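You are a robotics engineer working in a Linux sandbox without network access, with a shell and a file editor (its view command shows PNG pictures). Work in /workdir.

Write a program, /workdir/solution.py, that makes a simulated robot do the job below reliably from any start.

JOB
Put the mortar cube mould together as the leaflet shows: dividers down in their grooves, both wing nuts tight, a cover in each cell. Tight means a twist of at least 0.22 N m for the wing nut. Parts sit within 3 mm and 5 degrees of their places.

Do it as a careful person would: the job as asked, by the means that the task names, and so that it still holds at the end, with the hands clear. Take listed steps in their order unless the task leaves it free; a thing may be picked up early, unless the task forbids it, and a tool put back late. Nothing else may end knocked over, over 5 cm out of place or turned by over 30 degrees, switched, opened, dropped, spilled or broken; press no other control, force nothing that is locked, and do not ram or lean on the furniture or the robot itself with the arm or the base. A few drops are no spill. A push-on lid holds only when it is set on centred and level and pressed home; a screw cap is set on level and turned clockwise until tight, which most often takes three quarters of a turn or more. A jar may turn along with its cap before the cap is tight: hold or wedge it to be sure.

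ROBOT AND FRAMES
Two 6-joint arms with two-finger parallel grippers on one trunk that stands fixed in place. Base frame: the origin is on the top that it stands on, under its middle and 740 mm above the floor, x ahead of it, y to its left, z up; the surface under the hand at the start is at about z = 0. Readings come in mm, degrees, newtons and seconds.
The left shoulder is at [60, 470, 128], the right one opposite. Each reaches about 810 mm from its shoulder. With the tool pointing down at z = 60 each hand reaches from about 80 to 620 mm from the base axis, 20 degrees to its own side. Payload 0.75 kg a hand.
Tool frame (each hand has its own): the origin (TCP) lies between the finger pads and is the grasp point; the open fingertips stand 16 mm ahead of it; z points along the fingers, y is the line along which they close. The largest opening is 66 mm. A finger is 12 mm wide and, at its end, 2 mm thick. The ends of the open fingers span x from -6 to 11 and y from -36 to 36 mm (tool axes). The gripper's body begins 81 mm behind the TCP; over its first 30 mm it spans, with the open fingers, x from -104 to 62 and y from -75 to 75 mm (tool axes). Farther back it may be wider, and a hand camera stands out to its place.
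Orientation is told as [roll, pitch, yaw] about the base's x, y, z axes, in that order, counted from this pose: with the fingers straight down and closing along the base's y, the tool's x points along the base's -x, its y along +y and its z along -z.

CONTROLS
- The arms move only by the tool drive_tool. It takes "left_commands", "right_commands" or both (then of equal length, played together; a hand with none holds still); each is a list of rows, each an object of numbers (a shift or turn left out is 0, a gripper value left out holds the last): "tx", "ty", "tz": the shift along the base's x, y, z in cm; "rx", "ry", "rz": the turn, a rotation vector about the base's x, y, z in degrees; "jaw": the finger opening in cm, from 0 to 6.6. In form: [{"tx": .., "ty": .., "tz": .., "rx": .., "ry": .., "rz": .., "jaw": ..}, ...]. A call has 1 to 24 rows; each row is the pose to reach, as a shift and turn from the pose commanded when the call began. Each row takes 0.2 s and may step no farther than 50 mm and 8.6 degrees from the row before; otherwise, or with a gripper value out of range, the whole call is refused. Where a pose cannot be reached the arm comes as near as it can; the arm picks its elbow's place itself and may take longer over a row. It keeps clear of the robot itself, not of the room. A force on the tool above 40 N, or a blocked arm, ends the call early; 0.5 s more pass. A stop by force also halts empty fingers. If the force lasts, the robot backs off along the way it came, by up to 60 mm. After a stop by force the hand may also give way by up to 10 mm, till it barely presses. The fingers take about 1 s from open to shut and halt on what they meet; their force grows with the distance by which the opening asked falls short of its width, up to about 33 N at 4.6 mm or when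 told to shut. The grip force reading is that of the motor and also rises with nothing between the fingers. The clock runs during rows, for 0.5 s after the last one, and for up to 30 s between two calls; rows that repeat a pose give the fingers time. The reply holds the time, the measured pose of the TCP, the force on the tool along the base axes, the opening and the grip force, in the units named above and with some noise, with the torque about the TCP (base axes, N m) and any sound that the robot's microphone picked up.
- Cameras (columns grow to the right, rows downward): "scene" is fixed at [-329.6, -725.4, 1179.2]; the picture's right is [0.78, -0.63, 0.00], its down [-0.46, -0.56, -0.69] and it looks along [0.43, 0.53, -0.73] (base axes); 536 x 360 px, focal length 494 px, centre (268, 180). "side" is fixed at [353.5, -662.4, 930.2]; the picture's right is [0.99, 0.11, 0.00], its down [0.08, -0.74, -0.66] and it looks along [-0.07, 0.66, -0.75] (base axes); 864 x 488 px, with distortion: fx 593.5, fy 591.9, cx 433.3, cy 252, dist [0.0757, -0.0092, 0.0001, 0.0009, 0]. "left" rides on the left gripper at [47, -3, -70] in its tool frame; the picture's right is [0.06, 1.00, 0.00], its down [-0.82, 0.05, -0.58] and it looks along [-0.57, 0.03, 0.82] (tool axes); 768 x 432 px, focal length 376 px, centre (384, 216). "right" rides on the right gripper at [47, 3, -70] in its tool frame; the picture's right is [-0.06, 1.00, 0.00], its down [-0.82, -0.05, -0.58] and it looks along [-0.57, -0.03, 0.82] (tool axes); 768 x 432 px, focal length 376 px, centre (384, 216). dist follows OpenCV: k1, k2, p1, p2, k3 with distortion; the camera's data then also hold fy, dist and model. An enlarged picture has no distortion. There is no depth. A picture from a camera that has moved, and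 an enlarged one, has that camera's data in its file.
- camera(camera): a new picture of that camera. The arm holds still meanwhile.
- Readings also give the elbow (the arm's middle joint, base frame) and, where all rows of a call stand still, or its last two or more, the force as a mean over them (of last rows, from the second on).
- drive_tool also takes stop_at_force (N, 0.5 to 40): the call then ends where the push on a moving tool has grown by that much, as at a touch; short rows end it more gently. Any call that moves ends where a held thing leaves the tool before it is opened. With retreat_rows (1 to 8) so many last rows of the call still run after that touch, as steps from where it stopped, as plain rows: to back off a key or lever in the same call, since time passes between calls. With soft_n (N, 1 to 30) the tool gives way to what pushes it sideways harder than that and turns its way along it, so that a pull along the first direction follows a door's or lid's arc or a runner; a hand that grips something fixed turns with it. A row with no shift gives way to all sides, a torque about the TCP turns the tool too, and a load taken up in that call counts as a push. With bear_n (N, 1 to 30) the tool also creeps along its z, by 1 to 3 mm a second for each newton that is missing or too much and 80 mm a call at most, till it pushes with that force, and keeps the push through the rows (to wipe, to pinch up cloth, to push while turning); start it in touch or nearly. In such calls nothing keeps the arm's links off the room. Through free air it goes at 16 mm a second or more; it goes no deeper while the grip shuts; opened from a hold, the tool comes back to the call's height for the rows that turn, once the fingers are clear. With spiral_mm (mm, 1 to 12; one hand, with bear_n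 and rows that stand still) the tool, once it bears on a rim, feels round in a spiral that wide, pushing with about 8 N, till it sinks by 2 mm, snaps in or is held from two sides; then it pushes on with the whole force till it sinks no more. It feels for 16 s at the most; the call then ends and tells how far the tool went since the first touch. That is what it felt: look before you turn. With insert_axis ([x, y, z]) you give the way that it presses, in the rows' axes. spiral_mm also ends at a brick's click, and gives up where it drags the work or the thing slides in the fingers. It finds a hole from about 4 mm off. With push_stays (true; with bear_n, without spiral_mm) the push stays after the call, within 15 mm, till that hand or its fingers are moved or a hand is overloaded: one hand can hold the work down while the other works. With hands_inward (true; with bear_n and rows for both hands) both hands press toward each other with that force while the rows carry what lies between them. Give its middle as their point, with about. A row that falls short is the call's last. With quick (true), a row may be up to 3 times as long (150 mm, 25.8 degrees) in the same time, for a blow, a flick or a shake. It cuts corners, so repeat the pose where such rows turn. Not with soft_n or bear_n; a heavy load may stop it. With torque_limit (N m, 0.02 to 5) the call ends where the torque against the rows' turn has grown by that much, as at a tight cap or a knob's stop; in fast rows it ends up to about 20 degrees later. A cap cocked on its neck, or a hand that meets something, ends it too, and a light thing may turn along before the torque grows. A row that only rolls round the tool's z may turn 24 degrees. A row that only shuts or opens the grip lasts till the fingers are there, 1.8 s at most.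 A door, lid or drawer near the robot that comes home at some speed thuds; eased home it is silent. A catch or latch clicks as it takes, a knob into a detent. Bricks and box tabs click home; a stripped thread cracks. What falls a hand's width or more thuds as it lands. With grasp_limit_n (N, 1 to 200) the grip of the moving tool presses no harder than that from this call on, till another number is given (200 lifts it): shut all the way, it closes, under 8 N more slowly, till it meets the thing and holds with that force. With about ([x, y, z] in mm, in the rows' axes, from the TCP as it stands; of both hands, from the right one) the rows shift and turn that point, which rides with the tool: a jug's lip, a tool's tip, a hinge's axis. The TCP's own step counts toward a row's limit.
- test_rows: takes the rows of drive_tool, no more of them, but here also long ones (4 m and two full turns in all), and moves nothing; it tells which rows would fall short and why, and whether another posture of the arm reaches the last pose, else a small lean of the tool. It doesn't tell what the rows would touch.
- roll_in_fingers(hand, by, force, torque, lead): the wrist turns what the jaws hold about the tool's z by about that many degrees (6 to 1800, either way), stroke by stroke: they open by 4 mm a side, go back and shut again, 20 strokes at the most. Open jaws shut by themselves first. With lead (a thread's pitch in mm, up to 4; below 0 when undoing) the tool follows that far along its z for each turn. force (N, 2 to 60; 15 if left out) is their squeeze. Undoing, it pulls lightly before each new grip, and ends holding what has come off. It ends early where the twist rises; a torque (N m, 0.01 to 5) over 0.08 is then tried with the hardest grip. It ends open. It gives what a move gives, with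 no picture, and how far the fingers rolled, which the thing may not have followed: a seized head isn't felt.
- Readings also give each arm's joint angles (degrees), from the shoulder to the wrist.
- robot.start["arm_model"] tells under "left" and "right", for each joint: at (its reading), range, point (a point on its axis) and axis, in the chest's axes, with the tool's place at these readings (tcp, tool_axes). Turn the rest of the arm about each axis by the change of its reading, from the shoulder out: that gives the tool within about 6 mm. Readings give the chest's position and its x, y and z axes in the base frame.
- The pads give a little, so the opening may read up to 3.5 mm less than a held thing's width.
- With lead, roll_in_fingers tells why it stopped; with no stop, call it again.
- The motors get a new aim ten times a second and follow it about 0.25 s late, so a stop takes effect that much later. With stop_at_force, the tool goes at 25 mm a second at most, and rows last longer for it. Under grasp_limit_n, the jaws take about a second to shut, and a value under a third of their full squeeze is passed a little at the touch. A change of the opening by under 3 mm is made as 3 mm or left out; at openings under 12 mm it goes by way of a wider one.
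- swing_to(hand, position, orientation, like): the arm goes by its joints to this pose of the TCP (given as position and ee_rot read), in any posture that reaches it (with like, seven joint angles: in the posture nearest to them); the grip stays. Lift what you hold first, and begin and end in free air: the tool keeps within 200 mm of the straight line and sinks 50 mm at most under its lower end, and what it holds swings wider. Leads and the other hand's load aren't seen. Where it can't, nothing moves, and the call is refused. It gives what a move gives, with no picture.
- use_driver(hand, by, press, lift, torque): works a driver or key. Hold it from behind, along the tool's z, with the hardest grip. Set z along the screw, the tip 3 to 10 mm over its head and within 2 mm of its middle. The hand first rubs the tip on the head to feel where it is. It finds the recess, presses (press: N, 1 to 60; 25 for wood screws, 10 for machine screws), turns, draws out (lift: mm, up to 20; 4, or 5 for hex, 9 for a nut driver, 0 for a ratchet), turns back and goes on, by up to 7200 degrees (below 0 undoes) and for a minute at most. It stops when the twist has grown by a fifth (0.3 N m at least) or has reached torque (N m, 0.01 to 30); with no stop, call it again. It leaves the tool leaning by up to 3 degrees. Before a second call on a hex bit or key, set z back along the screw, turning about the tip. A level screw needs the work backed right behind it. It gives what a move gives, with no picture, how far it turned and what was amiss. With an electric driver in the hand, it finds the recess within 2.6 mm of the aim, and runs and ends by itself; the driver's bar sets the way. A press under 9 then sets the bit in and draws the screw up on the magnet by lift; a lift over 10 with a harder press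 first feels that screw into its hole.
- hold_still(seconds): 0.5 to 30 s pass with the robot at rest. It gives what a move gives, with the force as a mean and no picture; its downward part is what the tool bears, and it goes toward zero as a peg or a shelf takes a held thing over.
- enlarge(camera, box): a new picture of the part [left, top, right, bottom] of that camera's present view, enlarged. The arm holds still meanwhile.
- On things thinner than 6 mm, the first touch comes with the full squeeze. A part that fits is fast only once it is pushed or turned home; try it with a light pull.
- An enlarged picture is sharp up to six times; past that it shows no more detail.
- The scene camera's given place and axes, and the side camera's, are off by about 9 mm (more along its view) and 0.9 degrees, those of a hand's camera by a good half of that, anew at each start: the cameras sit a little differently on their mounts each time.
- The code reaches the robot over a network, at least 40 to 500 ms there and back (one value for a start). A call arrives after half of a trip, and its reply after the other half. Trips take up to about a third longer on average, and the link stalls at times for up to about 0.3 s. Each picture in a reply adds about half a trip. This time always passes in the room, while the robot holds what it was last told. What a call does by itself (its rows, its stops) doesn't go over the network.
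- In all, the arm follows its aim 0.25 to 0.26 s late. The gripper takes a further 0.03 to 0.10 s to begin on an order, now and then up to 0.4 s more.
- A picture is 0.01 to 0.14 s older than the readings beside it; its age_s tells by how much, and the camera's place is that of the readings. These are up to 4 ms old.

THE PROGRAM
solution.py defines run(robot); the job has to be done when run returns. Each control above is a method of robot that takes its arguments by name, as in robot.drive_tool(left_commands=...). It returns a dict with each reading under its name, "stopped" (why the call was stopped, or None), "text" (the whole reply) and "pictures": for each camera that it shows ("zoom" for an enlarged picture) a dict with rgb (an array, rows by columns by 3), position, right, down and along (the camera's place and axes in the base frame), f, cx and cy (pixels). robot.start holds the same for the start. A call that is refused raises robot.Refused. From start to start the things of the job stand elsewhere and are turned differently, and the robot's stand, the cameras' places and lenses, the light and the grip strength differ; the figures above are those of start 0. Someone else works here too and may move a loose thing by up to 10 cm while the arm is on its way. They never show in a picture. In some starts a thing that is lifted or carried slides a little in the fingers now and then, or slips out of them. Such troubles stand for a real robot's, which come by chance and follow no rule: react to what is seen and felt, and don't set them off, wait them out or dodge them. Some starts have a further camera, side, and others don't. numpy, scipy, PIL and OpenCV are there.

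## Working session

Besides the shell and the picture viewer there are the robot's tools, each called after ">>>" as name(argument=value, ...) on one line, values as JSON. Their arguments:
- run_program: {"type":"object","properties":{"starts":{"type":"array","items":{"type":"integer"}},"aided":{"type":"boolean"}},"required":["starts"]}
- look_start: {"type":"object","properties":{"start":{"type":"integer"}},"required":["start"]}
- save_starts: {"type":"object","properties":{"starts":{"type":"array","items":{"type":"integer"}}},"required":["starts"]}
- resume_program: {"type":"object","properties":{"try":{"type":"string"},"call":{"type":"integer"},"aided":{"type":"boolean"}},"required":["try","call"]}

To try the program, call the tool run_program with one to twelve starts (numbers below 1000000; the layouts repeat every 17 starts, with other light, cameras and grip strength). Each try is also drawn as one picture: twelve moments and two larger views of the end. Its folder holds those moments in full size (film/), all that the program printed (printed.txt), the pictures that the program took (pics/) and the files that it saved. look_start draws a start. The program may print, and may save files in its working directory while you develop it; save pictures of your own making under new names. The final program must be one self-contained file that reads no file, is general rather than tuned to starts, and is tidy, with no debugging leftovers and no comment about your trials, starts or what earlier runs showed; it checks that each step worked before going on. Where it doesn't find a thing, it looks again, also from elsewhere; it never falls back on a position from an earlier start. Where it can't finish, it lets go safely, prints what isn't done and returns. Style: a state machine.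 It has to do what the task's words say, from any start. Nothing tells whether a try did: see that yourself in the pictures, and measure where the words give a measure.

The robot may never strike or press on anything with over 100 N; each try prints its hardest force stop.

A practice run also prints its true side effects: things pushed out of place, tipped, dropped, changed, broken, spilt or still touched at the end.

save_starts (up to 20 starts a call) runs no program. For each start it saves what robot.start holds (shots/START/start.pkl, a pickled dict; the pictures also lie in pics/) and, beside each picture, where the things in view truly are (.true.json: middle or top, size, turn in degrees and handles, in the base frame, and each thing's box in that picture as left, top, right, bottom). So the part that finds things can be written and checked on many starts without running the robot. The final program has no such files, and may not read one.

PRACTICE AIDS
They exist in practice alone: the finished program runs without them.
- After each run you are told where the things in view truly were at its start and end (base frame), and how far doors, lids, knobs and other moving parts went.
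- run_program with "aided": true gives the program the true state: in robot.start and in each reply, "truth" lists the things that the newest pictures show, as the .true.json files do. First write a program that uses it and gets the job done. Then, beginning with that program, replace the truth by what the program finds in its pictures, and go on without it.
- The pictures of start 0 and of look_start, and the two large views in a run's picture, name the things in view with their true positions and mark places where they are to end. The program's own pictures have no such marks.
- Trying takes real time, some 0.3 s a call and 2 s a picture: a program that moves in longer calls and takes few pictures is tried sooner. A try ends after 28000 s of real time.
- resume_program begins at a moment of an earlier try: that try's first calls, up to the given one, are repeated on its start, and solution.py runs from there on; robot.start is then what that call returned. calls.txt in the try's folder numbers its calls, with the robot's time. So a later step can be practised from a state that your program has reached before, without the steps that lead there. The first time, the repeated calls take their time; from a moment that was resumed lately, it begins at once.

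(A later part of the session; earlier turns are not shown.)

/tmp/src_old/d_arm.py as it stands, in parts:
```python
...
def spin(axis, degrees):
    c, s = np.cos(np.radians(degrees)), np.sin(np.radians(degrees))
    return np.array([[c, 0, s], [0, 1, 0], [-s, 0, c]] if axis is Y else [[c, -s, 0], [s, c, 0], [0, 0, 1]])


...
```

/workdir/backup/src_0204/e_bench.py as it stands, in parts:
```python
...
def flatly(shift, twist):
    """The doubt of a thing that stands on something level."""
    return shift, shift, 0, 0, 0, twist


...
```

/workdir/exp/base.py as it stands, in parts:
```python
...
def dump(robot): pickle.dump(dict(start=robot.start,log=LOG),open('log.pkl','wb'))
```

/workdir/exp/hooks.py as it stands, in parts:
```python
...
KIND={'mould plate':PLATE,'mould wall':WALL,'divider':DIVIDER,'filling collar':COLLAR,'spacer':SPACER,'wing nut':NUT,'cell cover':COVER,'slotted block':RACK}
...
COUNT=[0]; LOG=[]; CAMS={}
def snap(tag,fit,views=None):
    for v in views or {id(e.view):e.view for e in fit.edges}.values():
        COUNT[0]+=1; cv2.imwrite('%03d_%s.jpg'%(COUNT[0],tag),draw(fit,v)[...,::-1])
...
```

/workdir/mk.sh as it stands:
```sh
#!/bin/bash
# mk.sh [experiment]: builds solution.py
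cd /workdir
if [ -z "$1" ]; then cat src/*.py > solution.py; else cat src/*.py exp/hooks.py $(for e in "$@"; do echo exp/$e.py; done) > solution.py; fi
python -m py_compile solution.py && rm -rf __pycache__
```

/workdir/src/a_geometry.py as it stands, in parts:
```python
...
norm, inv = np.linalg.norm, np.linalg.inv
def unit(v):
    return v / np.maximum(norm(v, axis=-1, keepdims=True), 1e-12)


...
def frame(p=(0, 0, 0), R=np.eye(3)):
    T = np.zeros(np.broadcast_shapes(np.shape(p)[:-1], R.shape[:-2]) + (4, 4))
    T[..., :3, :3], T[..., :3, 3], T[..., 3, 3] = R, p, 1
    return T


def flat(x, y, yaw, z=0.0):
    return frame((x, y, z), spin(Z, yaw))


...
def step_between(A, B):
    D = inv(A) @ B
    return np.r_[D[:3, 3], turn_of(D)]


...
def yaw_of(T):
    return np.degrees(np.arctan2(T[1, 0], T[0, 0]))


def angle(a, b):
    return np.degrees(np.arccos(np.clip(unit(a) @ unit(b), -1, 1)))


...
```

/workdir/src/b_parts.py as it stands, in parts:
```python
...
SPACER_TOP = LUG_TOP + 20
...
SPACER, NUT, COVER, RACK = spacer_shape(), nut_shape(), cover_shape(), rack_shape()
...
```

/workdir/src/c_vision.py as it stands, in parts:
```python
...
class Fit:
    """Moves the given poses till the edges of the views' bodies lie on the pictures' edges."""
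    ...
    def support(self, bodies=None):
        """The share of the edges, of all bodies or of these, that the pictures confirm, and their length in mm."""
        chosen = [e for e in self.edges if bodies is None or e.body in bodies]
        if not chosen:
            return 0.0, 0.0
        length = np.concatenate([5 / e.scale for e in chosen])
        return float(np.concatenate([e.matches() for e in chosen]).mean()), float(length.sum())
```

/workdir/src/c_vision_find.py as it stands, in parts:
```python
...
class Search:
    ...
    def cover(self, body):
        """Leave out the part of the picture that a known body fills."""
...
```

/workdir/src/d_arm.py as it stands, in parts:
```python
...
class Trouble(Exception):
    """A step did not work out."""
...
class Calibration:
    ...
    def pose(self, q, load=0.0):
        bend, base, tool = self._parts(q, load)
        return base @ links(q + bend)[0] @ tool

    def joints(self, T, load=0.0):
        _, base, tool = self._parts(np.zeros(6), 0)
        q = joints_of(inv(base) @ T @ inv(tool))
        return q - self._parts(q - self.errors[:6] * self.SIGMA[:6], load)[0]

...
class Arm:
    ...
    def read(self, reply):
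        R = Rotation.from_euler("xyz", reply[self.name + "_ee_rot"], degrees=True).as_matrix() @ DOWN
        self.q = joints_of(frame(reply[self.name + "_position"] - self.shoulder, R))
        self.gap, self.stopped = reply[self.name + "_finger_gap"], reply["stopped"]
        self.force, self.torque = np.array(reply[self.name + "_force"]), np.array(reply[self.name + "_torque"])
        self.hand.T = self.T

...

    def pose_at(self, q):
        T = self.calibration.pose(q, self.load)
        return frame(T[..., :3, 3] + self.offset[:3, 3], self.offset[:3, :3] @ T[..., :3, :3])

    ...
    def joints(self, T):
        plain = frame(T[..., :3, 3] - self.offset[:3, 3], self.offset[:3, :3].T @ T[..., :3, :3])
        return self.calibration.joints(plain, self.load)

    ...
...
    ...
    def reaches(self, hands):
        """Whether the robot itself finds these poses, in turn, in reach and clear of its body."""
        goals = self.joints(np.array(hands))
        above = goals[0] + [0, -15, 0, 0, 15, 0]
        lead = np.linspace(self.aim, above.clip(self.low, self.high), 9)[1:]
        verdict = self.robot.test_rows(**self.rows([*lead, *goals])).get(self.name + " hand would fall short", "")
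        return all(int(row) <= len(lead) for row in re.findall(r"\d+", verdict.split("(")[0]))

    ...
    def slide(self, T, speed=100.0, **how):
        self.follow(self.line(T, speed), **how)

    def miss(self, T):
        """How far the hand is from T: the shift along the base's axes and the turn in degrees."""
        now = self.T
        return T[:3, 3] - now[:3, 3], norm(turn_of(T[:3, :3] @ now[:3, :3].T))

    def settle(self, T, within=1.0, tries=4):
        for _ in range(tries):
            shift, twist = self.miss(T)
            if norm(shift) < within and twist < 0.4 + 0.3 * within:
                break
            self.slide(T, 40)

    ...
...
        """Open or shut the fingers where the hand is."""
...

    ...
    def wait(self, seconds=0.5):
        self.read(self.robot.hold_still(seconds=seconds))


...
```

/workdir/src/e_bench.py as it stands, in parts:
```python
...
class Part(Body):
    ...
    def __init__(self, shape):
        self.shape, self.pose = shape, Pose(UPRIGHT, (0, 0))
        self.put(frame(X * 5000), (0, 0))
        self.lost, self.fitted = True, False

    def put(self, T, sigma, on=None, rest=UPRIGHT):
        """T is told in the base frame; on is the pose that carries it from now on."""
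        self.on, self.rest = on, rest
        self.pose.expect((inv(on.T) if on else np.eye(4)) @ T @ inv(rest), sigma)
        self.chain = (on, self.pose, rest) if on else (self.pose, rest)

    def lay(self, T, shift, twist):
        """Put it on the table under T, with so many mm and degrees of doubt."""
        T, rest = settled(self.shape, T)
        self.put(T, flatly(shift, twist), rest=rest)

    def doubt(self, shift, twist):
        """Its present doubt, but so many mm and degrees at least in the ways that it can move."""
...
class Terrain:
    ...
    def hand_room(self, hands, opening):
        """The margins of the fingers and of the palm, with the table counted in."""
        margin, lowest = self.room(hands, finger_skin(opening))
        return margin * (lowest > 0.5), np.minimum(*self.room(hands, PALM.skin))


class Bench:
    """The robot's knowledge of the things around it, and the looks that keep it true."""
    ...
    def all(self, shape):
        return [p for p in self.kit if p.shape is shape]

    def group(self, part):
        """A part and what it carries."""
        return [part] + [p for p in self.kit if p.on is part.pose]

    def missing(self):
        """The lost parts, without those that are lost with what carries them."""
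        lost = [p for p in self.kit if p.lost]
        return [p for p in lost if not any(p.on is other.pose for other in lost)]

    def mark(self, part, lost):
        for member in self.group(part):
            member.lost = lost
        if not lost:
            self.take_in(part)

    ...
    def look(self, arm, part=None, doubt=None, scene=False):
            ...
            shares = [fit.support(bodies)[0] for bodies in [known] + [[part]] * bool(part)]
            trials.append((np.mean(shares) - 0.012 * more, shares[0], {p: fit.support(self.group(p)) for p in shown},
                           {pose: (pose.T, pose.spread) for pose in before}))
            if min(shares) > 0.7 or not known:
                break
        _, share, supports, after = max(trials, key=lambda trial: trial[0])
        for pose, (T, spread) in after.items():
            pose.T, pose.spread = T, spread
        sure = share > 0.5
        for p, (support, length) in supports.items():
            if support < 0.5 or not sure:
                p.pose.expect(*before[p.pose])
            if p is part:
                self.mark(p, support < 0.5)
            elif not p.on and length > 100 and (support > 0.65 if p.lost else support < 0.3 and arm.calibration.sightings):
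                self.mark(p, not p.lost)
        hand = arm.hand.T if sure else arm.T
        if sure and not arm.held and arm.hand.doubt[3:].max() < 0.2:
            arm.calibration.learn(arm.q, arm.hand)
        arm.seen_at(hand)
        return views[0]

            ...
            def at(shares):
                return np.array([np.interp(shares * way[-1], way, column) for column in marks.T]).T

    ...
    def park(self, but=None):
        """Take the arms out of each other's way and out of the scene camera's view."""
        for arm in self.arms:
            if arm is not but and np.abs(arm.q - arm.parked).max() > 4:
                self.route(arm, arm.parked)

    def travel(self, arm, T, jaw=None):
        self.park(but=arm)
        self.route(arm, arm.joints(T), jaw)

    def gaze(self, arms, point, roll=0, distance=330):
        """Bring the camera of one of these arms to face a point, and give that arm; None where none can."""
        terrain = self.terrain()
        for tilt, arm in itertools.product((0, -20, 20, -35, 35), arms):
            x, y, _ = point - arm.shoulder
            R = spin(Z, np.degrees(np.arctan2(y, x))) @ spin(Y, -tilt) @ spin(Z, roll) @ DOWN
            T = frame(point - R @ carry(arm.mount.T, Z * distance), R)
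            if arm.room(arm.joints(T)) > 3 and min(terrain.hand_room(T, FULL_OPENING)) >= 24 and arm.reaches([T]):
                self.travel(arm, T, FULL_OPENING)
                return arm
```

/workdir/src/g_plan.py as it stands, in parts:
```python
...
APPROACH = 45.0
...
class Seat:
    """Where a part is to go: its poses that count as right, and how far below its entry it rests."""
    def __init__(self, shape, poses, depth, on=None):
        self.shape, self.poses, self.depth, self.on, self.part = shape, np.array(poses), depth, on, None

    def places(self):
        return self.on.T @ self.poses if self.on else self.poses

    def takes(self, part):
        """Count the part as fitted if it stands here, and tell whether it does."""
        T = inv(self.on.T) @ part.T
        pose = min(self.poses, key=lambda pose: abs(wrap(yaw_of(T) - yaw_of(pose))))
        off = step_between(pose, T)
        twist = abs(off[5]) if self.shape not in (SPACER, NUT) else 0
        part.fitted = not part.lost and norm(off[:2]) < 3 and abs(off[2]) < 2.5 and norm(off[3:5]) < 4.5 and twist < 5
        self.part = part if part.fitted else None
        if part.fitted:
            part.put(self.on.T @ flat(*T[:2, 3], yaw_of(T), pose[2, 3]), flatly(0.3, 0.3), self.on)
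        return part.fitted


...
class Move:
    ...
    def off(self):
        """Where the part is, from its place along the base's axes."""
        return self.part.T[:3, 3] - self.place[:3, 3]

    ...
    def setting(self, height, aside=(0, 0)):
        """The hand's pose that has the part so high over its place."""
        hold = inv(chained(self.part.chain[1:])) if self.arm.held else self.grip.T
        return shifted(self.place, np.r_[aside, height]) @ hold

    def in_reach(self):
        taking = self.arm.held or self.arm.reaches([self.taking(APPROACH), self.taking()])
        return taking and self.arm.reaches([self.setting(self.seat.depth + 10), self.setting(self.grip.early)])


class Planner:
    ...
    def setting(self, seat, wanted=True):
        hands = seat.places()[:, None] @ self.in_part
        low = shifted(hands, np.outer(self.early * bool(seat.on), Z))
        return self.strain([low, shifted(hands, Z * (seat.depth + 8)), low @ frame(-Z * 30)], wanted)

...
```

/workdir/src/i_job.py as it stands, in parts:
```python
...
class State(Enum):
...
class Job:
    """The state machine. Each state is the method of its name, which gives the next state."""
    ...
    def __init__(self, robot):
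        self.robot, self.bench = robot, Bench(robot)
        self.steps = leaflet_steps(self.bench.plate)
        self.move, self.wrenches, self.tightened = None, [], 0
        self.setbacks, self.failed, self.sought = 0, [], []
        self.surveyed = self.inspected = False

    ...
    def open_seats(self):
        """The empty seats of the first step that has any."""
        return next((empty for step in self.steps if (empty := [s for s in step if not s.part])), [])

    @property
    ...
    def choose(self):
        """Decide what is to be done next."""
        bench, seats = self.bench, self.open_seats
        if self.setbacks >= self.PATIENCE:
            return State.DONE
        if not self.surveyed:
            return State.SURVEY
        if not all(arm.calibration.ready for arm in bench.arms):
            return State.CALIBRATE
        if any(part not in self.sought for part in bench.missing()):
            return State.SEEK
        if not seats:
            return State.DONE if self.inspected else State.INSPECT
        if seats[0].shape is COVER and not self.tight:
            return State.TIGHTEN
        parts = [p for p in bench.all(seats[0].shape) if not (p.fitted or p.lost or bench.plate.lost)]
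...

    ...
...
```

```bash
        self.sought = self.sought if parts else []
        self.plan([Planner(bench, part) for part in parts], seats)
        return State.REACH

    def plan(self, planners, seats):
        """Take the cheapest Move that is in reach; one that has failed counts as dearer."""
        def cost(move):
            return move.cost + 2 * sum(move.arm is old.arm and move.part is old.part
                                       and angle(move.grip.T[:3, 1], old.grip.T[:3, 1]) < 20 for old in self.failed)

        for relay in (False, True):
            moves = sorted((move for planner in planners for move in planner.moves(seats, relay)), key=cost)
            for move in moves[:30]:
                if (relay or cost(move) < 8) and move.in_reach():
                    self.move = move
                    return
        raise Trouble("no way is found to take a %s to its place" % (seats or [self.move.part])[0].shape.name)

    def seek(self):
        """Look for lost parts: where they were, with the scene camera, and then all over the table."""
        bench = self.bench

        def look_at(point, roll=0, distance=330):
            arms = sorted(bench.arms, key=lambda arm: norm(point - arm.shoulder))
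            if bench.missing() and (arm := bench.gaze(arms, point, roll, distance)):
                bench.discover(bench.look(arm))

        for part in bench.missing():
            if part.lost and part.T[0, 3] < 1000:
                look_at(part.T[:3, 3] * [1, 1, 0], 0, 280)
        if bench.missing():
            bench.park()
            bench.discover(bench.overview(), far=True)
        for roll, y, x in itertools.product((0, 70, -70), (-220, 0, 220, 440), (200, 440)):
            look_at(np.array([x, y, 0.0]), roll)
        self.sought = bench.missing()
        return State.CHOOSE

    def reach(self):
        """Bring the open hand before the part and look at it from there."""
        bench, move = self.bench, self.move
        before = move.part.T
        bench.travel(move.arm, move.taking(APPROACH), move.grip.opening)
        view = bench.look(move.arm, move.part, move.part.doubt(1.5, 1.5))
        if move.part.lost:
            bench.discover(view)
            raise Trouble("the %s is not where it was" % move.part.shape.name)
        off = step_between(before, move.part.T)
        if norm(off[:3]) > 5 or norm(off[3:]) > 6:
            raise Trouble("the %s has moved a little" % move.part.shape.name)
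        return State.GRASP

    def grasp(self):
        """Shut the fingers on the part and lift it."""
        move = self.move
        arm, part = move.arm, move.part
        self.failed.append(move)
        arm.slide(move.taking(12), 100)
        arm.settle(move.taking(12), 1.2, 2)
        arm.slide(move.taking(), 50)
        arm.settle(move.taking(), 1.5, 2)
        if norm(arm.miss(move.taking())[0]) > 4:
            raise Trouble("the fingers do not get round the %s" % part.shape.name)
        arm.grip(0)
        arm.wait()
        if not arm.grips(move.grip.width):
            raise Trouble("the fingers have missed the %s" % part.shape.name)
        self.failed.pop()
        lift = 60 if part.on is self.bench.plate.pose else 25
        arm.held = part
        part.put(arm.T @ inv(move.grip.T), (2, 3), arm.hand)
        arm.slide(shifted(arm.T, Z * lift), 60)
        return State.CARRY

    def watch(self, shift=1.0, twist=1.3, scene=True):
        """See how the part sits in the hand."""
        move = self.move
        self.bench.look(move.arm, move.part, move.part.doubt(shift, twist), scene)
        if move.part.lost or not move.arm.grips(move.grip.width):
            raise Trouble("the %s is not seen in the hand" % move.part.shape.name)

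    def carry(self):
        """Plan anew from the hold that the hand has got, and bring the part over its place."""
        bench = self.bench
        self.watch(2, 3, scene=False)
        down = self.setbacks >= self.PATIENCE or sum(old.part is self.move.part for old in self.failed) % 3 == 2
        self.plan([Planner(bench, self.move.part, self.move)], [] if down else self.open_seats)
        move = self.move
        bench.travel(move.arm, move.setting(move.seat.depth + 10))
        self.watch()
        shift, twist = move.arm.miss(move.setting(move.seat.depth + 10))
        if norm(shift) > 8 or twist > 8:
            raise Trouble("the %s has slid in the fingers" % move.part.shape.name)
        return State.INSERT

    def insert(self):
        """Lower the part into its seat, and feel round where it stays up."""
        move = self.move
        arm, entry = move.arm, move.seat.depth
        for aside in 1.3 * np.array([(0, 0), (0, 0), (1, 0), (-1, 0), (0, 1), (0, -1)]):
            arm.slide(move.setting(entry + 5, aside), 30)
            arm.settle(move.setting(entry + 5, aside), 0.7, 2)
            self.watch()
            arm.slide(move.setting(entry + 1, aside), 20, relax=False)
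            if self.lower(aside):
                return State.RELEASE
        self.failed.append(move)
        raise Trouble("the %s does not go down" % move.part.shape.name)

    def lower(self, aside):
        """Go down by stages for as long as the part follows. True when it is seen to be home."""
        move = self.move
        home = move.grip.early if move.seat.on else 0
        for height in [*np.arange(move.seat.depth - 8, home + 2, -16), home - 4]:
            move.arm.slide(move.setting(height, aside), 20, relax=False, free=False)
            if move.off[2] > max(height, home) + 4.5:
                return False
        for _ in range(2):
            self.watch()
            if move.off[2] < home + 2:
                return True
            move.arm.slide(move.setting(home - 5), 20, relax=False, free=False)
        return False

    def release(self):
        """Let go, back off and see whether the part sits right."""
        bench, move = self.bench, self.move
        arm, part, seat = move.arm, move.part, move.seat
        arm.relax()
        arm.grip(move.grip.opening)
        arm.held = None
        if seat.on:
            part.put(move.place, (1, 1, 1.5, 1.2, 1.2, 1.5), seat.on)
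        else:
            part.lay(move.place, 3, 4)
        arm.slide(arm.T @ frame(-Z * APPROACH), 60)
        bench.look(arm, part, part.pose.sigma, scene=bool(seat.on))
        if not seat.on:
            self.setbacks += 1
        elif seat.takes(part):
            print("a %s is in place" % part.shape.name)
            self.progress()
        else:
            self.failed.append(move)
            raise Trouble("the %s does not sit right" % part.shape.name)
        return State.CHOOSE

    def tighten(self):
        """One stroke at a nut. The collar rocks, so the first nut is run down before either is made tight."""
        seats = next(step for step in self.steps if step[0].shape is NUT)
        self.wrenches = self.wrenches or [Wrench(self.bench, seat) for seat in seats]
        first, second = self.wrenches
        if first.turned < self.RUN_DOWN - 20 and not self.tightened:
            if first.stroke(min(self.RUN_DOWN - first.turned, 180)):
                first.turned = self.RUN_DOWN
            return State.CHOOSE
        wrench = (second, first, second)[self.tightened]
        if wrench.stroke():
            print("a wing nut is tight after %.1f turns" % (wrench.turned / 360))
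            self.tightened += 1
            self.progress()
        elif wrench.turned > 2 * self.RUN_DOWN:
            raise Trouble("a wing nut does not get tight")
        return State.CHOOSE

    def recover(self):
        """Get the hands free after a trouble, and go on with the part if it is still held."""
        bench, move = self.bench, self.move
        for arm in bench.arms:
            arm.wait()
            if arm.held and arm.grips(move.grip.width):
                bench.mark(arm.held, False)
                over = move.seat.depth + 10 - move.off[2] if norm(move.off[:2]) < 30 else 0
                arm.slide(shifted(arm.T, Z * max(over, 8)), 40)
                return State.CARRY
            if arm.held:
                arm.held.lay(arm.held.T, 5, 5)
                bench.mark(arm.held, True)
                arm.held = None
            if arm.jaw == 0:
                arm.grip(move.grip.opening)
            if min(bench.terrain().hand_room(arm.T, arm.gap)) < 12:
                arm.slide(arm.T @ frame(-Z * 35), 60)
        return State.CHOOSE

    def inspect(self):
        """Look at the covers once more, now that all is together."""
        bench = self.bench
        arm = bench.gaze(bench.arms, bench.plate.T[:3, 3] + Z * WALL_TOP, 0, 240)
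        for seat in self.steps[-1] if arm else ():
            bench.look(arm, seat.part, (1, 1, 1.5, 1.2, 1.2, 1.5), scene=True)
            if not seat.takes(seat.part):
                raise Trouble("a cover does not sit right")
        self.inspected = True
        return State.CHOOSE

    def finish(self):
        """Let go of what is held, take the hands away and tell what is left."""
        try:
            for arm in self.bench.arms:
                if arm.held:
                    arm.slide(shifted(arm.T, -Z * arm.held.T[2, 3]), 25, free=False, expect_stop=True, stop_at_force=12)
                    arm.grip(self.move.grip.opening)
                    arm.held = None
                    arm.slide(shifted(arm.T, Z * 60), 60)
            self.bench.park()
        except (Trouble, self.robot.Refused) as trouble:
            print("finish: %s" % trouble)
        left = [seat.shape.name for step in self.steps for seat in step if not seat.part]
        left += [] if self.tight else ["tightening the wing nuts"]
        print("Not done: " + ", ".join(left) if left else "The mould is together.")


def run(robot):
    Job(robot).run()
E
python - <<'E'
def sub(f,a,b,n=1):
    s=open(f).read(); assert a in s,(f,a); open(f,'w').write(s.replace(a,b,n))
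f='/workdir/src/d_arm.py'
sub(f,'''def links(q):''','''class Trouble(Exception):
    """A step did not work out."""


def links(q):''')
sub(f,'''    def _parts(self, q, load):''','''    @property
    def ready(self):
        return len(self.sightings) >= 4

    @property
    def shift(self):
        """How far the robot stands from where the frame of the pictures has it."""
        return (self.errors * self.SIGMA)[12:15] * [1, 1, 0]

    def _parts(self, q, load):''')
sub(f,'''        self.offset, self.hand =''','''        self.parked = np.array([-5.0, -10, 90, 0, 100, 0] if name == "left" else [-45.0, 20, 75, 0, 85, 0])
        self.offset, self.hand =''')
sub(f,'''    def read(self, reply):''','''    def find_camera(self):
        """Learn how the hand's camera sits from the fingers in its pictures."""
        views = []
        for jaw in (36, 10, FULL_OPENING):
            self.grip(jaw)
            views.append(View(self.robot.camera(camera=self.name)["pictures"][self.name], self.mount))
            views[-1].bodies = gripper(np.eye(4), self.gap)[:2]
        if Fit(views, [self.mount], rounds=4).support()[0] < 0.6:
            self.mount.T = self.mount.prior
            raise Trouble("the %s camera does not show the fingers" % self.name)

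    def read(self, reply):''')
sub(f,'''    def send(self, aims, jaw=None, **options):
        """Play joint aims, one for each row or more where a step is too long. False if stopped."""''','''    def send(self, aims, jaw=None, expect_stop=False, **options):
        """Play joint aims, one for each row or more where a step is too long. False after an expected stop."""''')
sub(f,'''            if self.stopped:
                return False
''','''            if self.stopped and not expect_stop:
                raise Trouble("the %s hand was stopped: %s" % (self.name, self.stopped))
            if self.stopped:
                return False
''')
sub(f,'''        if not self.send(aims, jaw, **options):
            return False
        if free:''','''        if self.send(aims, jaw, **options) and free:''')
sub(f,'''np.clip(self.aim - neutral, -band, band))
        return True
''','''np.clip(self.aim - neutral, -band, band))
''')
sub(f,'''        return self.follow(self.line(T, speed), **how)''','''        self.follow(self.line(T, speed), **how)''')
sub(f,'''    def grip(self, jaw, **options):
        """Open or shut the fingers where the hand is."""
        self.send([self.aim], jaw, **options)
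''','''    def relax(self):
        """Stop pushing."""
        self.send([self.q - self.sag(self.q)])

    def grip(self, jaw):
        """Open or shut the fingers where the hand is."""
        self.send([self.aim], jaw)

    def grips(self, width):
        """Whether the shut fingers have something of about this width between them."""
        return max(width - 5, 1.5) < self.gap < width + 4
''')
sub(f,'''def gripper(hand, gap):''','''def finger_skin(gap):
    return np.vstack([shape.skin + Y * side * gap / 2 for side, shape in FINGERS.items()])


def gripper(hand, gap):''')
sub('/workdir/src/b_parts.py','PITCH = 1.25','THREAD_TOP, PITCH = 96.7, 1.25')
E
./mk.sh; wc solution.py
```

```text
 2009 11467 92424 solution.py
```

```bash
cd /workdir && cat > src/h_wrench.py <<'E'

# ---------------------------------------------------------------- turning a wing nut


class Wrench:
    """Open fingers that stand astride a nut's wings and turn it by rolling, half a turn for each stroke."""

    GAP, PLAY, LIFT = 29.0, 55.0, 28.0
    TIGHT = 0.5
    ROLL = np.eye(6)[5]

    def __init__(self, bench, nut):
        self.bench, self.nut, self.turned = bench, nut, 0.0
        self.stud = nut.seat.poses[0, :2, 3]
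        self.place(yaw_of(nut.pose.T))
        self.arm, self.axis, self.low, self.high = self.stance()

    def place(self, yaw):
        """Put the nut on its stud, as far down as it has been turned."""
        z, plate = max(THREAD_TOP - self.turned / 360 * PITCH, SPACER_TOP), self.bench.plate.pose
        self.nut.put(plate.T @ flat(*self.stud, yaw, z), (0.2, 0.2, 0.5, 0, 0, 10), plate)

    def hands(self, arm, axis, rolls, lift):
        """The hand's poses at these readings of its last joint, so many mm above the wings' middle."""
        across = unit(np.cross(axis, X))
        R = np.c_[np.cross(across, axis), across, axis] @ spin(Z, [0, 180])
        q = arm.joints(frame(self.nut.T[:3, 3] + Z * (17 + lift) - 8 * axis, R)).mean(0)
        return arm.pose_at(q + np.multiply.outer(np.asarray(rolls) - q[5], self.ROLL))

    def hand(self, roll, lift=0.0):
        return self.hands(self.arm, self.axis, roll, lift)

    def stance(self):
        """The arm, the tool's axis and the span of rolls that leave the most room."""
        terrain, rolls, stances = self.bench.terrain(but=self.nut), np.arange(-162.0, 163, 6), []
        axes = [-Z] + [spin(way, tilt) @ -Z for tilt in (7, 14, 21, 28) for way in spin(Z, np.arange(0, 360, 30)) @ X]
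        for arm, axis in itertools.product(self.bench.arms, axes):
            hands = np.array([self.hands(arm, axis, rolls, lift) for lift in (SPACER_TOP - THREAD_TOP, self.LIFT)])
            room = arm.room(arm.joints(hands) * (1 - self.ROLL)).min()
            if room > 1:
                fingers, palm = terrain.hand_room(hands, self.GAP)
                runs, count = ndimage.label(((fingers > 1) & (palm > 10)).all(0))
                span = max((rolls[runs == k + 1] for k in range(count)), key=len, default=[0])
                if np.ptp(span) >= 215:
                    cost = (angle(axis, -Z) / 15) ** 2 + 6 / (room + 1) + (360 - np.ptp(span)) / 100
                    stances.append((cost, arm, axis, max(span[0], span[-1] - 300), span[-1]))
        if not stances:
            raise Trouble("no room to turn a wing nut")
        return min(stances, key=lambda stance: stance[0])[1:]

    def square(self):
        """The roll at which the wings run midway between the fingers, and the roll to come down at."""
        rolls = self.low - 35 + np.arange(0, 180, 2)
        roll = rolls[np.argmin(np.abs(self.hand(rolls)[:, :3, 1] @ self.nut.T[:3, 0]))]
        return roll, max(roll + 15, self.low)

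    def stroke(self, by=180.0):
        """Turn the nut on by up to so many degrees. True once it is tight."""
        bench, arm, nut = self.bench, self.arm, self.nut
        bench.travel(arm, self.hand(self.square()[1], self.LIFT), self.GAP)
        bench.look(arm, nut, (0.4, 0.4, 1, 0, 0, 12))
        if nut.lost or norm(nut.pose.T[:2, 3] - self.stud) > 3:
            raise Trouble("a wing nut is not seen on its stud")
        self.place(yaw_of(nut.pose.T))
        square, entry = self.square()
        if abs(entry - arm.q[5]) > 40:
            bench.travel(arm, self.hand(entry, self.LIFT))
        arm.slide(self.hand(entry, 20), 60)
        arm.settle(self.hand(entry, 20), 1.2, 2)
        arm.slide(self.hand(entry), 50)
        if arm.miss(self.hand(entry))[0][2] < -4:
            raise Trouble("the fingers came down on a wing")
        tight = self.roll(min(square + self.PLAY + by, self.high))
        turned = max(arm.q[5] - square - self.PLAY, 0)
        self.turned += turned
        self.place(yaw_of(nut.pose.T) - turned)
        arm.send([arm.aim - 20 * self.ROLL])
        arm.slide(self.hand(arm.q[5], self.LIFT), 100)
        return tight

    def roll(self, end):
        """Roll on to this reading of the last joint, by small steps where it goes hard. True where the nut holds."""
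        arm, easy = self.arm, 3
        for _ in range(60):
            if easy >= 3:
                easy, aim = 0, arm.aim + (end - arm.q[5]) * self.ROLL
                if arm.send([aim], expect_stop=True, torque_limit=0.3) and arm.twist < 0.3:
                    break
            arm.send([arm.aim + 3 * self.ROLL])
            arm.wait()
            easy = easy + 1 if arm.twist < 0.2 else 0
            if arm.twist > self.TIGHT:
                return True
            if arm.q[5] > end:
                break
        return False
E
python - <<'E'
def sub(f,a,b,n=1):
    s=open(f).read(); assert a in s,(f,a); open(f,'w').write(s.replace(a,b,n))
f='/workdir/src/d_arm.py'
sub(f,'''    def pose_at(self, q):''','''    @property
    def twist(self):
        """The torque against a roll that turns clockwise as the hand sees it, in N m."""
        return -self.torque @ self.T[:3, 2]

    def pose_at(self, q):''')
f='/workdir/src/e_bench.py'
sub(f,'''        self.lost, self.fitted = True, False''','''        self.lost, self.seat = True, None''')
sub(f,'''        self.put(T, flatly(shift, twist), rest=rest)
''','''        self.put(T, flatly(shift, twist), rest=rest)
        self.seat = None
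''')
sub(f,'''        sure = share > 0.5
''','''        sure, missing = share > 0.5, self.missing()
''')
sub(f,'''            elif not p.on and length > 100 and (support > 0.65 if p.lost else support < 0.3 and arm.calibration.sightings):
                self.mark(p, not p.lost)
''','''            elif length > 100 and p in missing and support > 0.65:
                self.mark(p, False)
            elif length > 100 and not p.on and support < 0.3 and arm.calibration.sightings:
                self.mark(p, True)
''')
sub(f,'''    def travel(self, arm, T, jaw=None):''','''    def reaches(self, arm, hands):
        self.park(but=arm)
        return arm.reaches(hands)

    def travel(self, arm, T, jaw=None):''')
sub(f,"and arm.reaches([T]):","and self.reaches(arm, [T]):")
f='/workdir/src/g_plan.py'
sub(f,'''self.on, self.part = shape, np.array(poses), depth, on, None''','''self.on = shape, np.array(poses), depth, on''')
sub(f,'''        part.fitted = not part.lost and norm(off[:2]) < 3 and abs(off[2]) < 2.5 and norm(off[3:5]) < 4.5 and twist < 5
        self.part = part if part.fitted else None
        if part.fitted:
            part.put(self.on.T @ flat(*T[:2, 3], yaw_of(T), pose[2, 3]), flatly(0.3, 0.3), self.on)
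        return part.fitted
''','''        right = not part.lost and norm(off[:2]) < 3 and abs(off[2]) < 2.5 and norm(off[3:5]) < 4.5 and twist < 5
        part.seat = self if right else None
        if right:
            part.put(self.on.T @ flat(*T[:2, 3], yaw_of(T), pose[2, 3]), flatly(0.3, 0.3), self.on)
        return right
''')
sub(f,'''    def in_reach(self):
        taking = self.arm.held or self.arm.reaches([self.taking(APPROACH), self.taking()])
        return taking and self.arm.reaches([self.setting(self.seat.depth + 10), self.setting(self.grip.early)])
''','''    def in_reach(self, bench):
        taking = self.arm.held or bench.reaches(self.arm, [self.taking(APPROACH), self.taking()])
        return taking and bench.reaches(self.arm, [self.setting(self.seat.depth + 10), self.setting(self.grip.early)])
''')
f='/workdir/src/i_job.py'
sub(f,"move.in_reach()","move.in_reach(self.bench)")
sub(f,"self.move, self.wrenches, self.tightened = None, [], 0","self.move, self.wrenches, self.tightened = None, {}, 0")
sub(f,'''        return next((empty for step in self.steps if (empty := [s for s in step if not s.part])), [])
''','''        return next((empty for step in self.steps if (empty := self.empty(step))), [])

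    def empty(self, seats):
        return [seat for seat in seats if not any(part.seat is seat for part in self.bench.kit)]
''')
sub(f,"not (p.fitted or p.lost or bench.plate.lost)","not (p.seat or p.lost or bench.plate.lost)")
sub(f,'''        seats = next(step for step in self.steps if step[0].shape is NUT)
        self.wrenches = self.wrenches or [Wrench(self.bench, seat) for seat in seats]
        first, second = self.wrenches
''','''        for nut in self.bench.all(NUT):
            self.wrenches[nut] = self.wrenches.get(nut) or Wrench(self.bench, nut)
        first, second = self.wrenches.values()
''')
sub(f,'''        arm.held = part
        part.put(arm.T''','''        arm.held = part
        if self.wrenches.pop(part, None):
            self.tightened = 0
        part.put(arm.T''')
sub(f,'''        for seat in self.steps[-1] if arm else ():
            bench.look(arm, seat.part, (1, 1, 1.5, 1.2, 1.2, 1.5), scene=True)
            if not seat.takes(seat.part):
''','''        for cover in bench.all(COVER) if arm else ():
            seat = cover.seat
            bench.look(arm, cover, (1, 1, 1.5, 1.2, 1.2, 1.5), scene=True)
            if not seat.takes(cover):
''')
sub(f,"left = [seat.shape.name for step in self.steps for seat in step if not seat.part]","left = [seat.shape.name for step in self.steps for seat in self.empty(step)]")
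E
cat > exp/dbg.py <<'E'
import sys, traceback
LOGF=open('log.txt','w',buffering=1); NOW=dict(t=0,n=0,truth=None,fit=None)
def log(*a): print('%4d %6.1f'%(NOW['n'],NOW['t']),*a,file=LOGF)
_print=print
def print(*a,**k):
    if 'file' in k: return _print(*a,**k)
    log('**',*a)
    if not str(a[0]).startswith('a ') : _print('%d'%NOW['t'],*a)
def v(x,n=1): return '['+' '.join('%.*f'%(n,a) for a in np.ravel(x))+']'
class Spy:
    def __init__(s,r): s.r=r; s.Refused=r.Refused; s.start=r.start
    def __getattr__(s,name):
        def f(**k):
            NOW['n']+=1
            r=getattr(s.r,name)(**k); NOW['t']=r.get('time_s',NOW['t'])
            if r.get('truth'): NOW['truth']=r['truth']
            if r['stopped']: log('STOP',name,r['stopped'])
            if name=='test_rows' and 'short' in r['text']: log('   test',r['text'][:200])
            extra=[l for l in r['text'].split('\n') if not re.match(r'(left_|right_|chest|time_s)',l)]
            if name in('drive_tool','hold_still') and extra: log('   text',extra)
            return r
        return f
_fit=Fit.__init__
def fit_init(self,*a,**k):
    _fit(self,*a,**k); NOW['fit']=self; NOW['fits']=NOW.get('fits',0)+1
Fit.__init__=fit_init
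def true_of(part):
    c=carry(part.T,part.shape.middle); L=[t for t in NOW['truth'] or () if KIND.get(t['name']) is part.shape]
    if not L: return ''
    t=min(L,key=lambda t:norm(c-t['centre'])); return 'truth %s yaw %s tilt %s (me %s %.0f)'%(t['centre'],t.get('yaw'),t.get('tilt'),v(c,0),yaw_of(part.T))
_look=Bench.look
def look(self,arm,part=None,doubt=None,scene=False):
    h=arm.T; was=part.pose.T if part else None; NOW['fits']=0; lost={p:p.lost for p in self.kit}; t0=time.process_time()
    view=_look(self,arm,part,doubt,scene); f=NOW['fit']
    snap(NOW['state'],f,[view]+[x for x in {id(e.view):e.view for e in f.edges}.values() if x is not view])
    s='  look#%d x%d %s hand %s sup %s %.1fs'%(COUNT[0],NOW['fits'],arm.name[0],v(step_between(h,arm.T)),v(f.support(),2),time.process_time()-t0)
    if part: s+=' | %s %s sup %s gap %.1f %s'%(part.shape.name,v(step_between(was,part.pose.T)),v(f.support([part]),2),arm.gap,true_of(part))
    log(s)
    for p in self.kit:
        if p.lost!=lost[p]: log('   LOST' if p.lost else '   BACK',p.shape.name,v(p.T[:3,3],0),v(f.support(self.group(p)),2))
    return view
Bench.look=look
_disc=Bench.discover
def discover(self,view,far=False):
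    m=self.missing(); t0=time.process_time(); _disc(self,view,far)
    if m:
        log('  discover %.1fs'%(time.process_time()-t0),[(p.shape.name,v(p.T[:3,3],0)) for p in m if not p.lost],'missing',[p.shape.name for p in self.missing()],v(self.leaflet.T[:2,3],0) if far and self.leaflet else '')
        if far: view.bodies=[p for p in self.kit if not p.lost]; snap('far',Fit([view],[],1),[view])
Bench.discover=discover
_al=Bench.align_scene
def align(self,views,free):
    T=self.overhead.T; _al(self,views,free); log('  scene',v(step_between(T,self.overhead.T),2),v(NOW['fit'].support(),2))
Bench.align_scene=align
_plan=Job.plan
def plan(self,*a):
    t0=time.process_time(); _plan(self,*a); m=self.move
    log('  plan %s %s at %s -> %s %s tilt %.0f/%.0f cost %.1f early %d %.1fs'%(m.part.shape.name,m.arm.name,v(m.part.T[:3,3],0),'seat' if m.seat.on else 'SPOT',v(m.place[:3,3],0),angle(m.taking()[:3,2],-Z),angle(m.setting(0)[:3,2],-Z),m.cost,m.grip.early,time.process_time()-t0))
Job.plan=plan
_lower=Job.lower
def lower(self,aside):
    log('  entry',v(step_between(self.move.place,self.move.part.T))); r=_lower(self,aside); log('  lower',r,v(step_between(self.move.place,self.move.part.T)),'F',v(self.move.arm.force)); return r
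Job.lower=lower
_takes=Seat.takes
def takes(self,part):
    T=part.T; r=_takes(self,part); log('  takes',r,min((step_between(P,T) for P in self.places()),key=lambda o:abs(o[5])).round(1)); return r
Seat.takes=takes
_roll=Wrench.roll
def roll(self,end):
    q=self.arm.q[5]; r=_roll(self,end); log('  roll %s tilt %.0f %.0f->%.0f of %.0f twist %.2f turned %.0f'%(self.arm.name[0],angle(self.axis,-Z),q,self.arm.q[5],end,self.arm.twist,self.turned),r); return r
Wrench.roll=roll
def wrap_state(name):
    old=getattr(Job,name)
    def f(self):
        NOW['state']=name
        if name=='choose' or name=='carry':
            try:
                robot,self.robot=self.robot,None; ROB=[self.bench]+self.bench.arms
                for o in ROB: o.robot=None
                pickle.dump(self,open('job_%04d_%s.pkl'%(NOW['n'],name),'wb')) if SAVE else 0
            finally:
                self.robot=robot
                for o in ROB: o.robot=robot
        if name!='choose': log(name.upper())
        return old(self)
    setattr(Job,name,f)
SAVE=False
for s_ in State:
    if s_ is not State.DONE: wrap_state(s_.name.lower())
def run(robot):
    try: Job(Spy(robot)).run()
    except Exception: log(traceback.format_exc()); raise
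E
./mk.sh dbg
```

```text
(no output)
```

>>> run_program(starts=[51,53], aided=true)

```text
start 51: the program ran to its end; ended at 1200 s after 696 calls; force stops 0; side effects: none; picture: runs/028_start51/film.png
truly, at the start (base frame, mm): mould plate middle [352.0, 115.0, 49.0], turned -90.0 degrees; mould wall middle [521.0, 466.0, 25.0], turned -107.0 degrees; mould wall middle [478.0, 70.0, 25.0], turned 98.0 degrees; divider middle [217.0, 392.0, 31.0], turned -107.0 degrees; divider middle [206.0, 357.0, 31.0], turned -107.0 degrees; divider middle [196.0, 323.0, 31.0], turned -107.0 degrees; divider middle [186.0, 288.0, 31.0], turned -107.0 degrees; filling collar middle [284.0, -204.0, 10.0], turned -9.0 degrees; spacer middle [266.0, -26.0, 10.0], turned 116.0 degrees; spacer middle [472.0, -130.0, 10.0], turned -40.0 degrees; cell cover middle [217.0, 177.0, 20.0], turned -115.0 degrees; cell cover middle [298.0, 357.0, 20.0], turned 1.0 degrees; cell cover middle [387.0, 325.0, 20.0], turned 111.0 degrees; wing nut middle [151.0, 59.0, 9.0], turned -149.0 degrees; wing nut middle [416.0, -89.0, 9.0], turned -52.0 degrees; pier brick middle [438.0, -359.0, 17.0], turned 93.0 degrees
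truly, at the end (base frame, mm): mould plate middle [352.0, 115.0, 49.0], turned -90.0 degrees; mould wall middle [384.0, 114.0, 39.0], turned -90.0 degrees; mould wall middle [320.0, 115.0, 39.0], turned 90.0 degrees; divider middle [217.0, 393.0, 31.0], turned -106.0 degrees; divider middle [353.0, 30.0, 39.0], turned 90.0 degrees; divider middle [352.0, 86.0, 39.0], turned -90.0 degrees; divider middle [353.0, 142.0, 39.0], turned 90.0 degrees; filling collar middle [284.0, -204.0, 10.0], turned -9.0 degrees; spacer middle [266.0, -26.0, 10.0], turned 116.0 degrees; spacer middle [472.0, -130.0, 10.0], turned -40.0 degrees; cell cover middle [217.0, 177.0, 20.0], turned -115.0 degrees; cell cover middle [298.0, 357.0, 20.0], turned 1.0 degrees; cell cover middle [387.0, 325.0, 20.0], turned 111.0 degrees; wing nut middle [151.0, 59.0, 9.0], turned -149.0 degrees; wing nut middle [416.0, -89.0, 9.0], turned -52.0 degrees; keystone middle [474.0, -780.0, 36.0], turned -95.0 degrees
439 reach: the divider is not where it was
562 reach: the divider is not where it was
619 reach: the divider is not where it was
676 reach: the divider is not where it was
733 reach: the divider is not where it was
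791 reach: the divider is not where it was
848 reach: the divider is not where it was
905 reach: the divider is not where it was
962 reach: the divider is not where it was
1020 reach: the divider is not where it was
1077 reach: the divider is not where it was
1134 reach: the divider is not where it was
1191 reach: the divider is not where it was
1199 Not done: divider, collar, spacer, spacer, wing nut, wing nut, cover, cover, cover, tightening the wing nuts

start 53: the program ran to its end; ended at 1236 s after 698 calls; force stops 0; side effects: none; picture: runs/028_start53/film.png
truly, at the start (base frame, mm): mould plate middle [345.0, 42.0, 49.0], turned 88.0 degrees; mould wall middle [493.0, 240.0, 25.0], turned -100.0 degrees; mould wall middle [475.0, -25.0, 25.0], turned 87.0 degrees; divider middle [231.0, 402.0, 31.0], turned -71.0 degrees; divider middle [243.0, 368.0, 31.0], turned -71.0 degrees; divider middle [255.0, 334.0, 31.0], turned -71.0 degrees; divider middle [267.0, 300.0, 31.0], turned -71.0 degrees; filling collar middle [391.0, -209.0, 10.0], turned 169.0 degrees; spacer middle [230.0, 215.0, 10.0], turned 120.0 degrees; spacer middle [186.0, -112.0, 10.0], turned -54.0 degrees; cell cover middle [403.0, 310.0, 20.0], turned 8.0 degrees; cell cover middle [269.0, 485.0, 20.0], turned -111.0 degrees; cell cover middle [448.0, 521.0, 20.0], turned -17.0 degrees; wing nut middle [242.0, -32.0, 9.0], turned -150.0 degrees; wing nut middle [189.0, 114.0, 9.0], turned 159.0 degrees; pier brick middle [438.0, -359.0, 17.0], turned 93.0 degrees
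truly, at the end (base frame, mm): mould plate middle [345.0, 42.0, 49.0], turned 88.0 degrees; mould wall middle [377.0, 40.0, 39.0], turned -92.0 degrees; mould wall middle [313.0, 43.0, 39.0], turned 88.0 degrees; divider middle [231.0, 402.0, 31.0], turned -71.0 degrees; divider middle [348.0, 125.0, 39.0], turned -92.0 degrees; divider middle [343.0, 13.0, 39.0], turned -92.0 degrees; divider middle [346.0, 69.0, 39.0], turned -92.0 degrees; filling collar middle [391.0, -209.0, 10.0], turned 169.0 degrees; spacer middle [230.0, 215.0, 10.0], turned 120.0 degrees; spacer middle [186.0, -112.0, 10.0], turned -54.0 degrees; cell cover middle [403.0, 310.0, 20.0], turned 8.0 degrees; cell cover middle [269.0, 485.0, 20.0], turned -111.0 degrees; cell cover middle [448.0, 521.0, 20.0], turned -17.0 degrees; wing nut middle [242.0, -32.0, 9.0], turned -150.0 degrees; wing nut middle [189.0, 114.0, 9.0], turned 159.0 degrees; keystone middle [474.0, -780.0, 36.0], turned -95.0 degrees
502 reach: the divider is not where it was
569 reach: the divider is not where it was
636 reach: the divider is not where it was
703 reach: the divider is not where it was
769 reach: the divider is not where it was
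837 reach: the divider is not where it was
903 reach: the divider is not where it was
970 reach: the divider is not where it was
1036 reach: the divider is not where it was
1102 reach: the divider is not where it was
1161 reach: the divider is not where it was
1228 reach: the divider is not where it was
1236 Not done: divider, collar, spacer, spacer, wing nut, wing nut, cover, cover, cover, tightening the wing nuts
```

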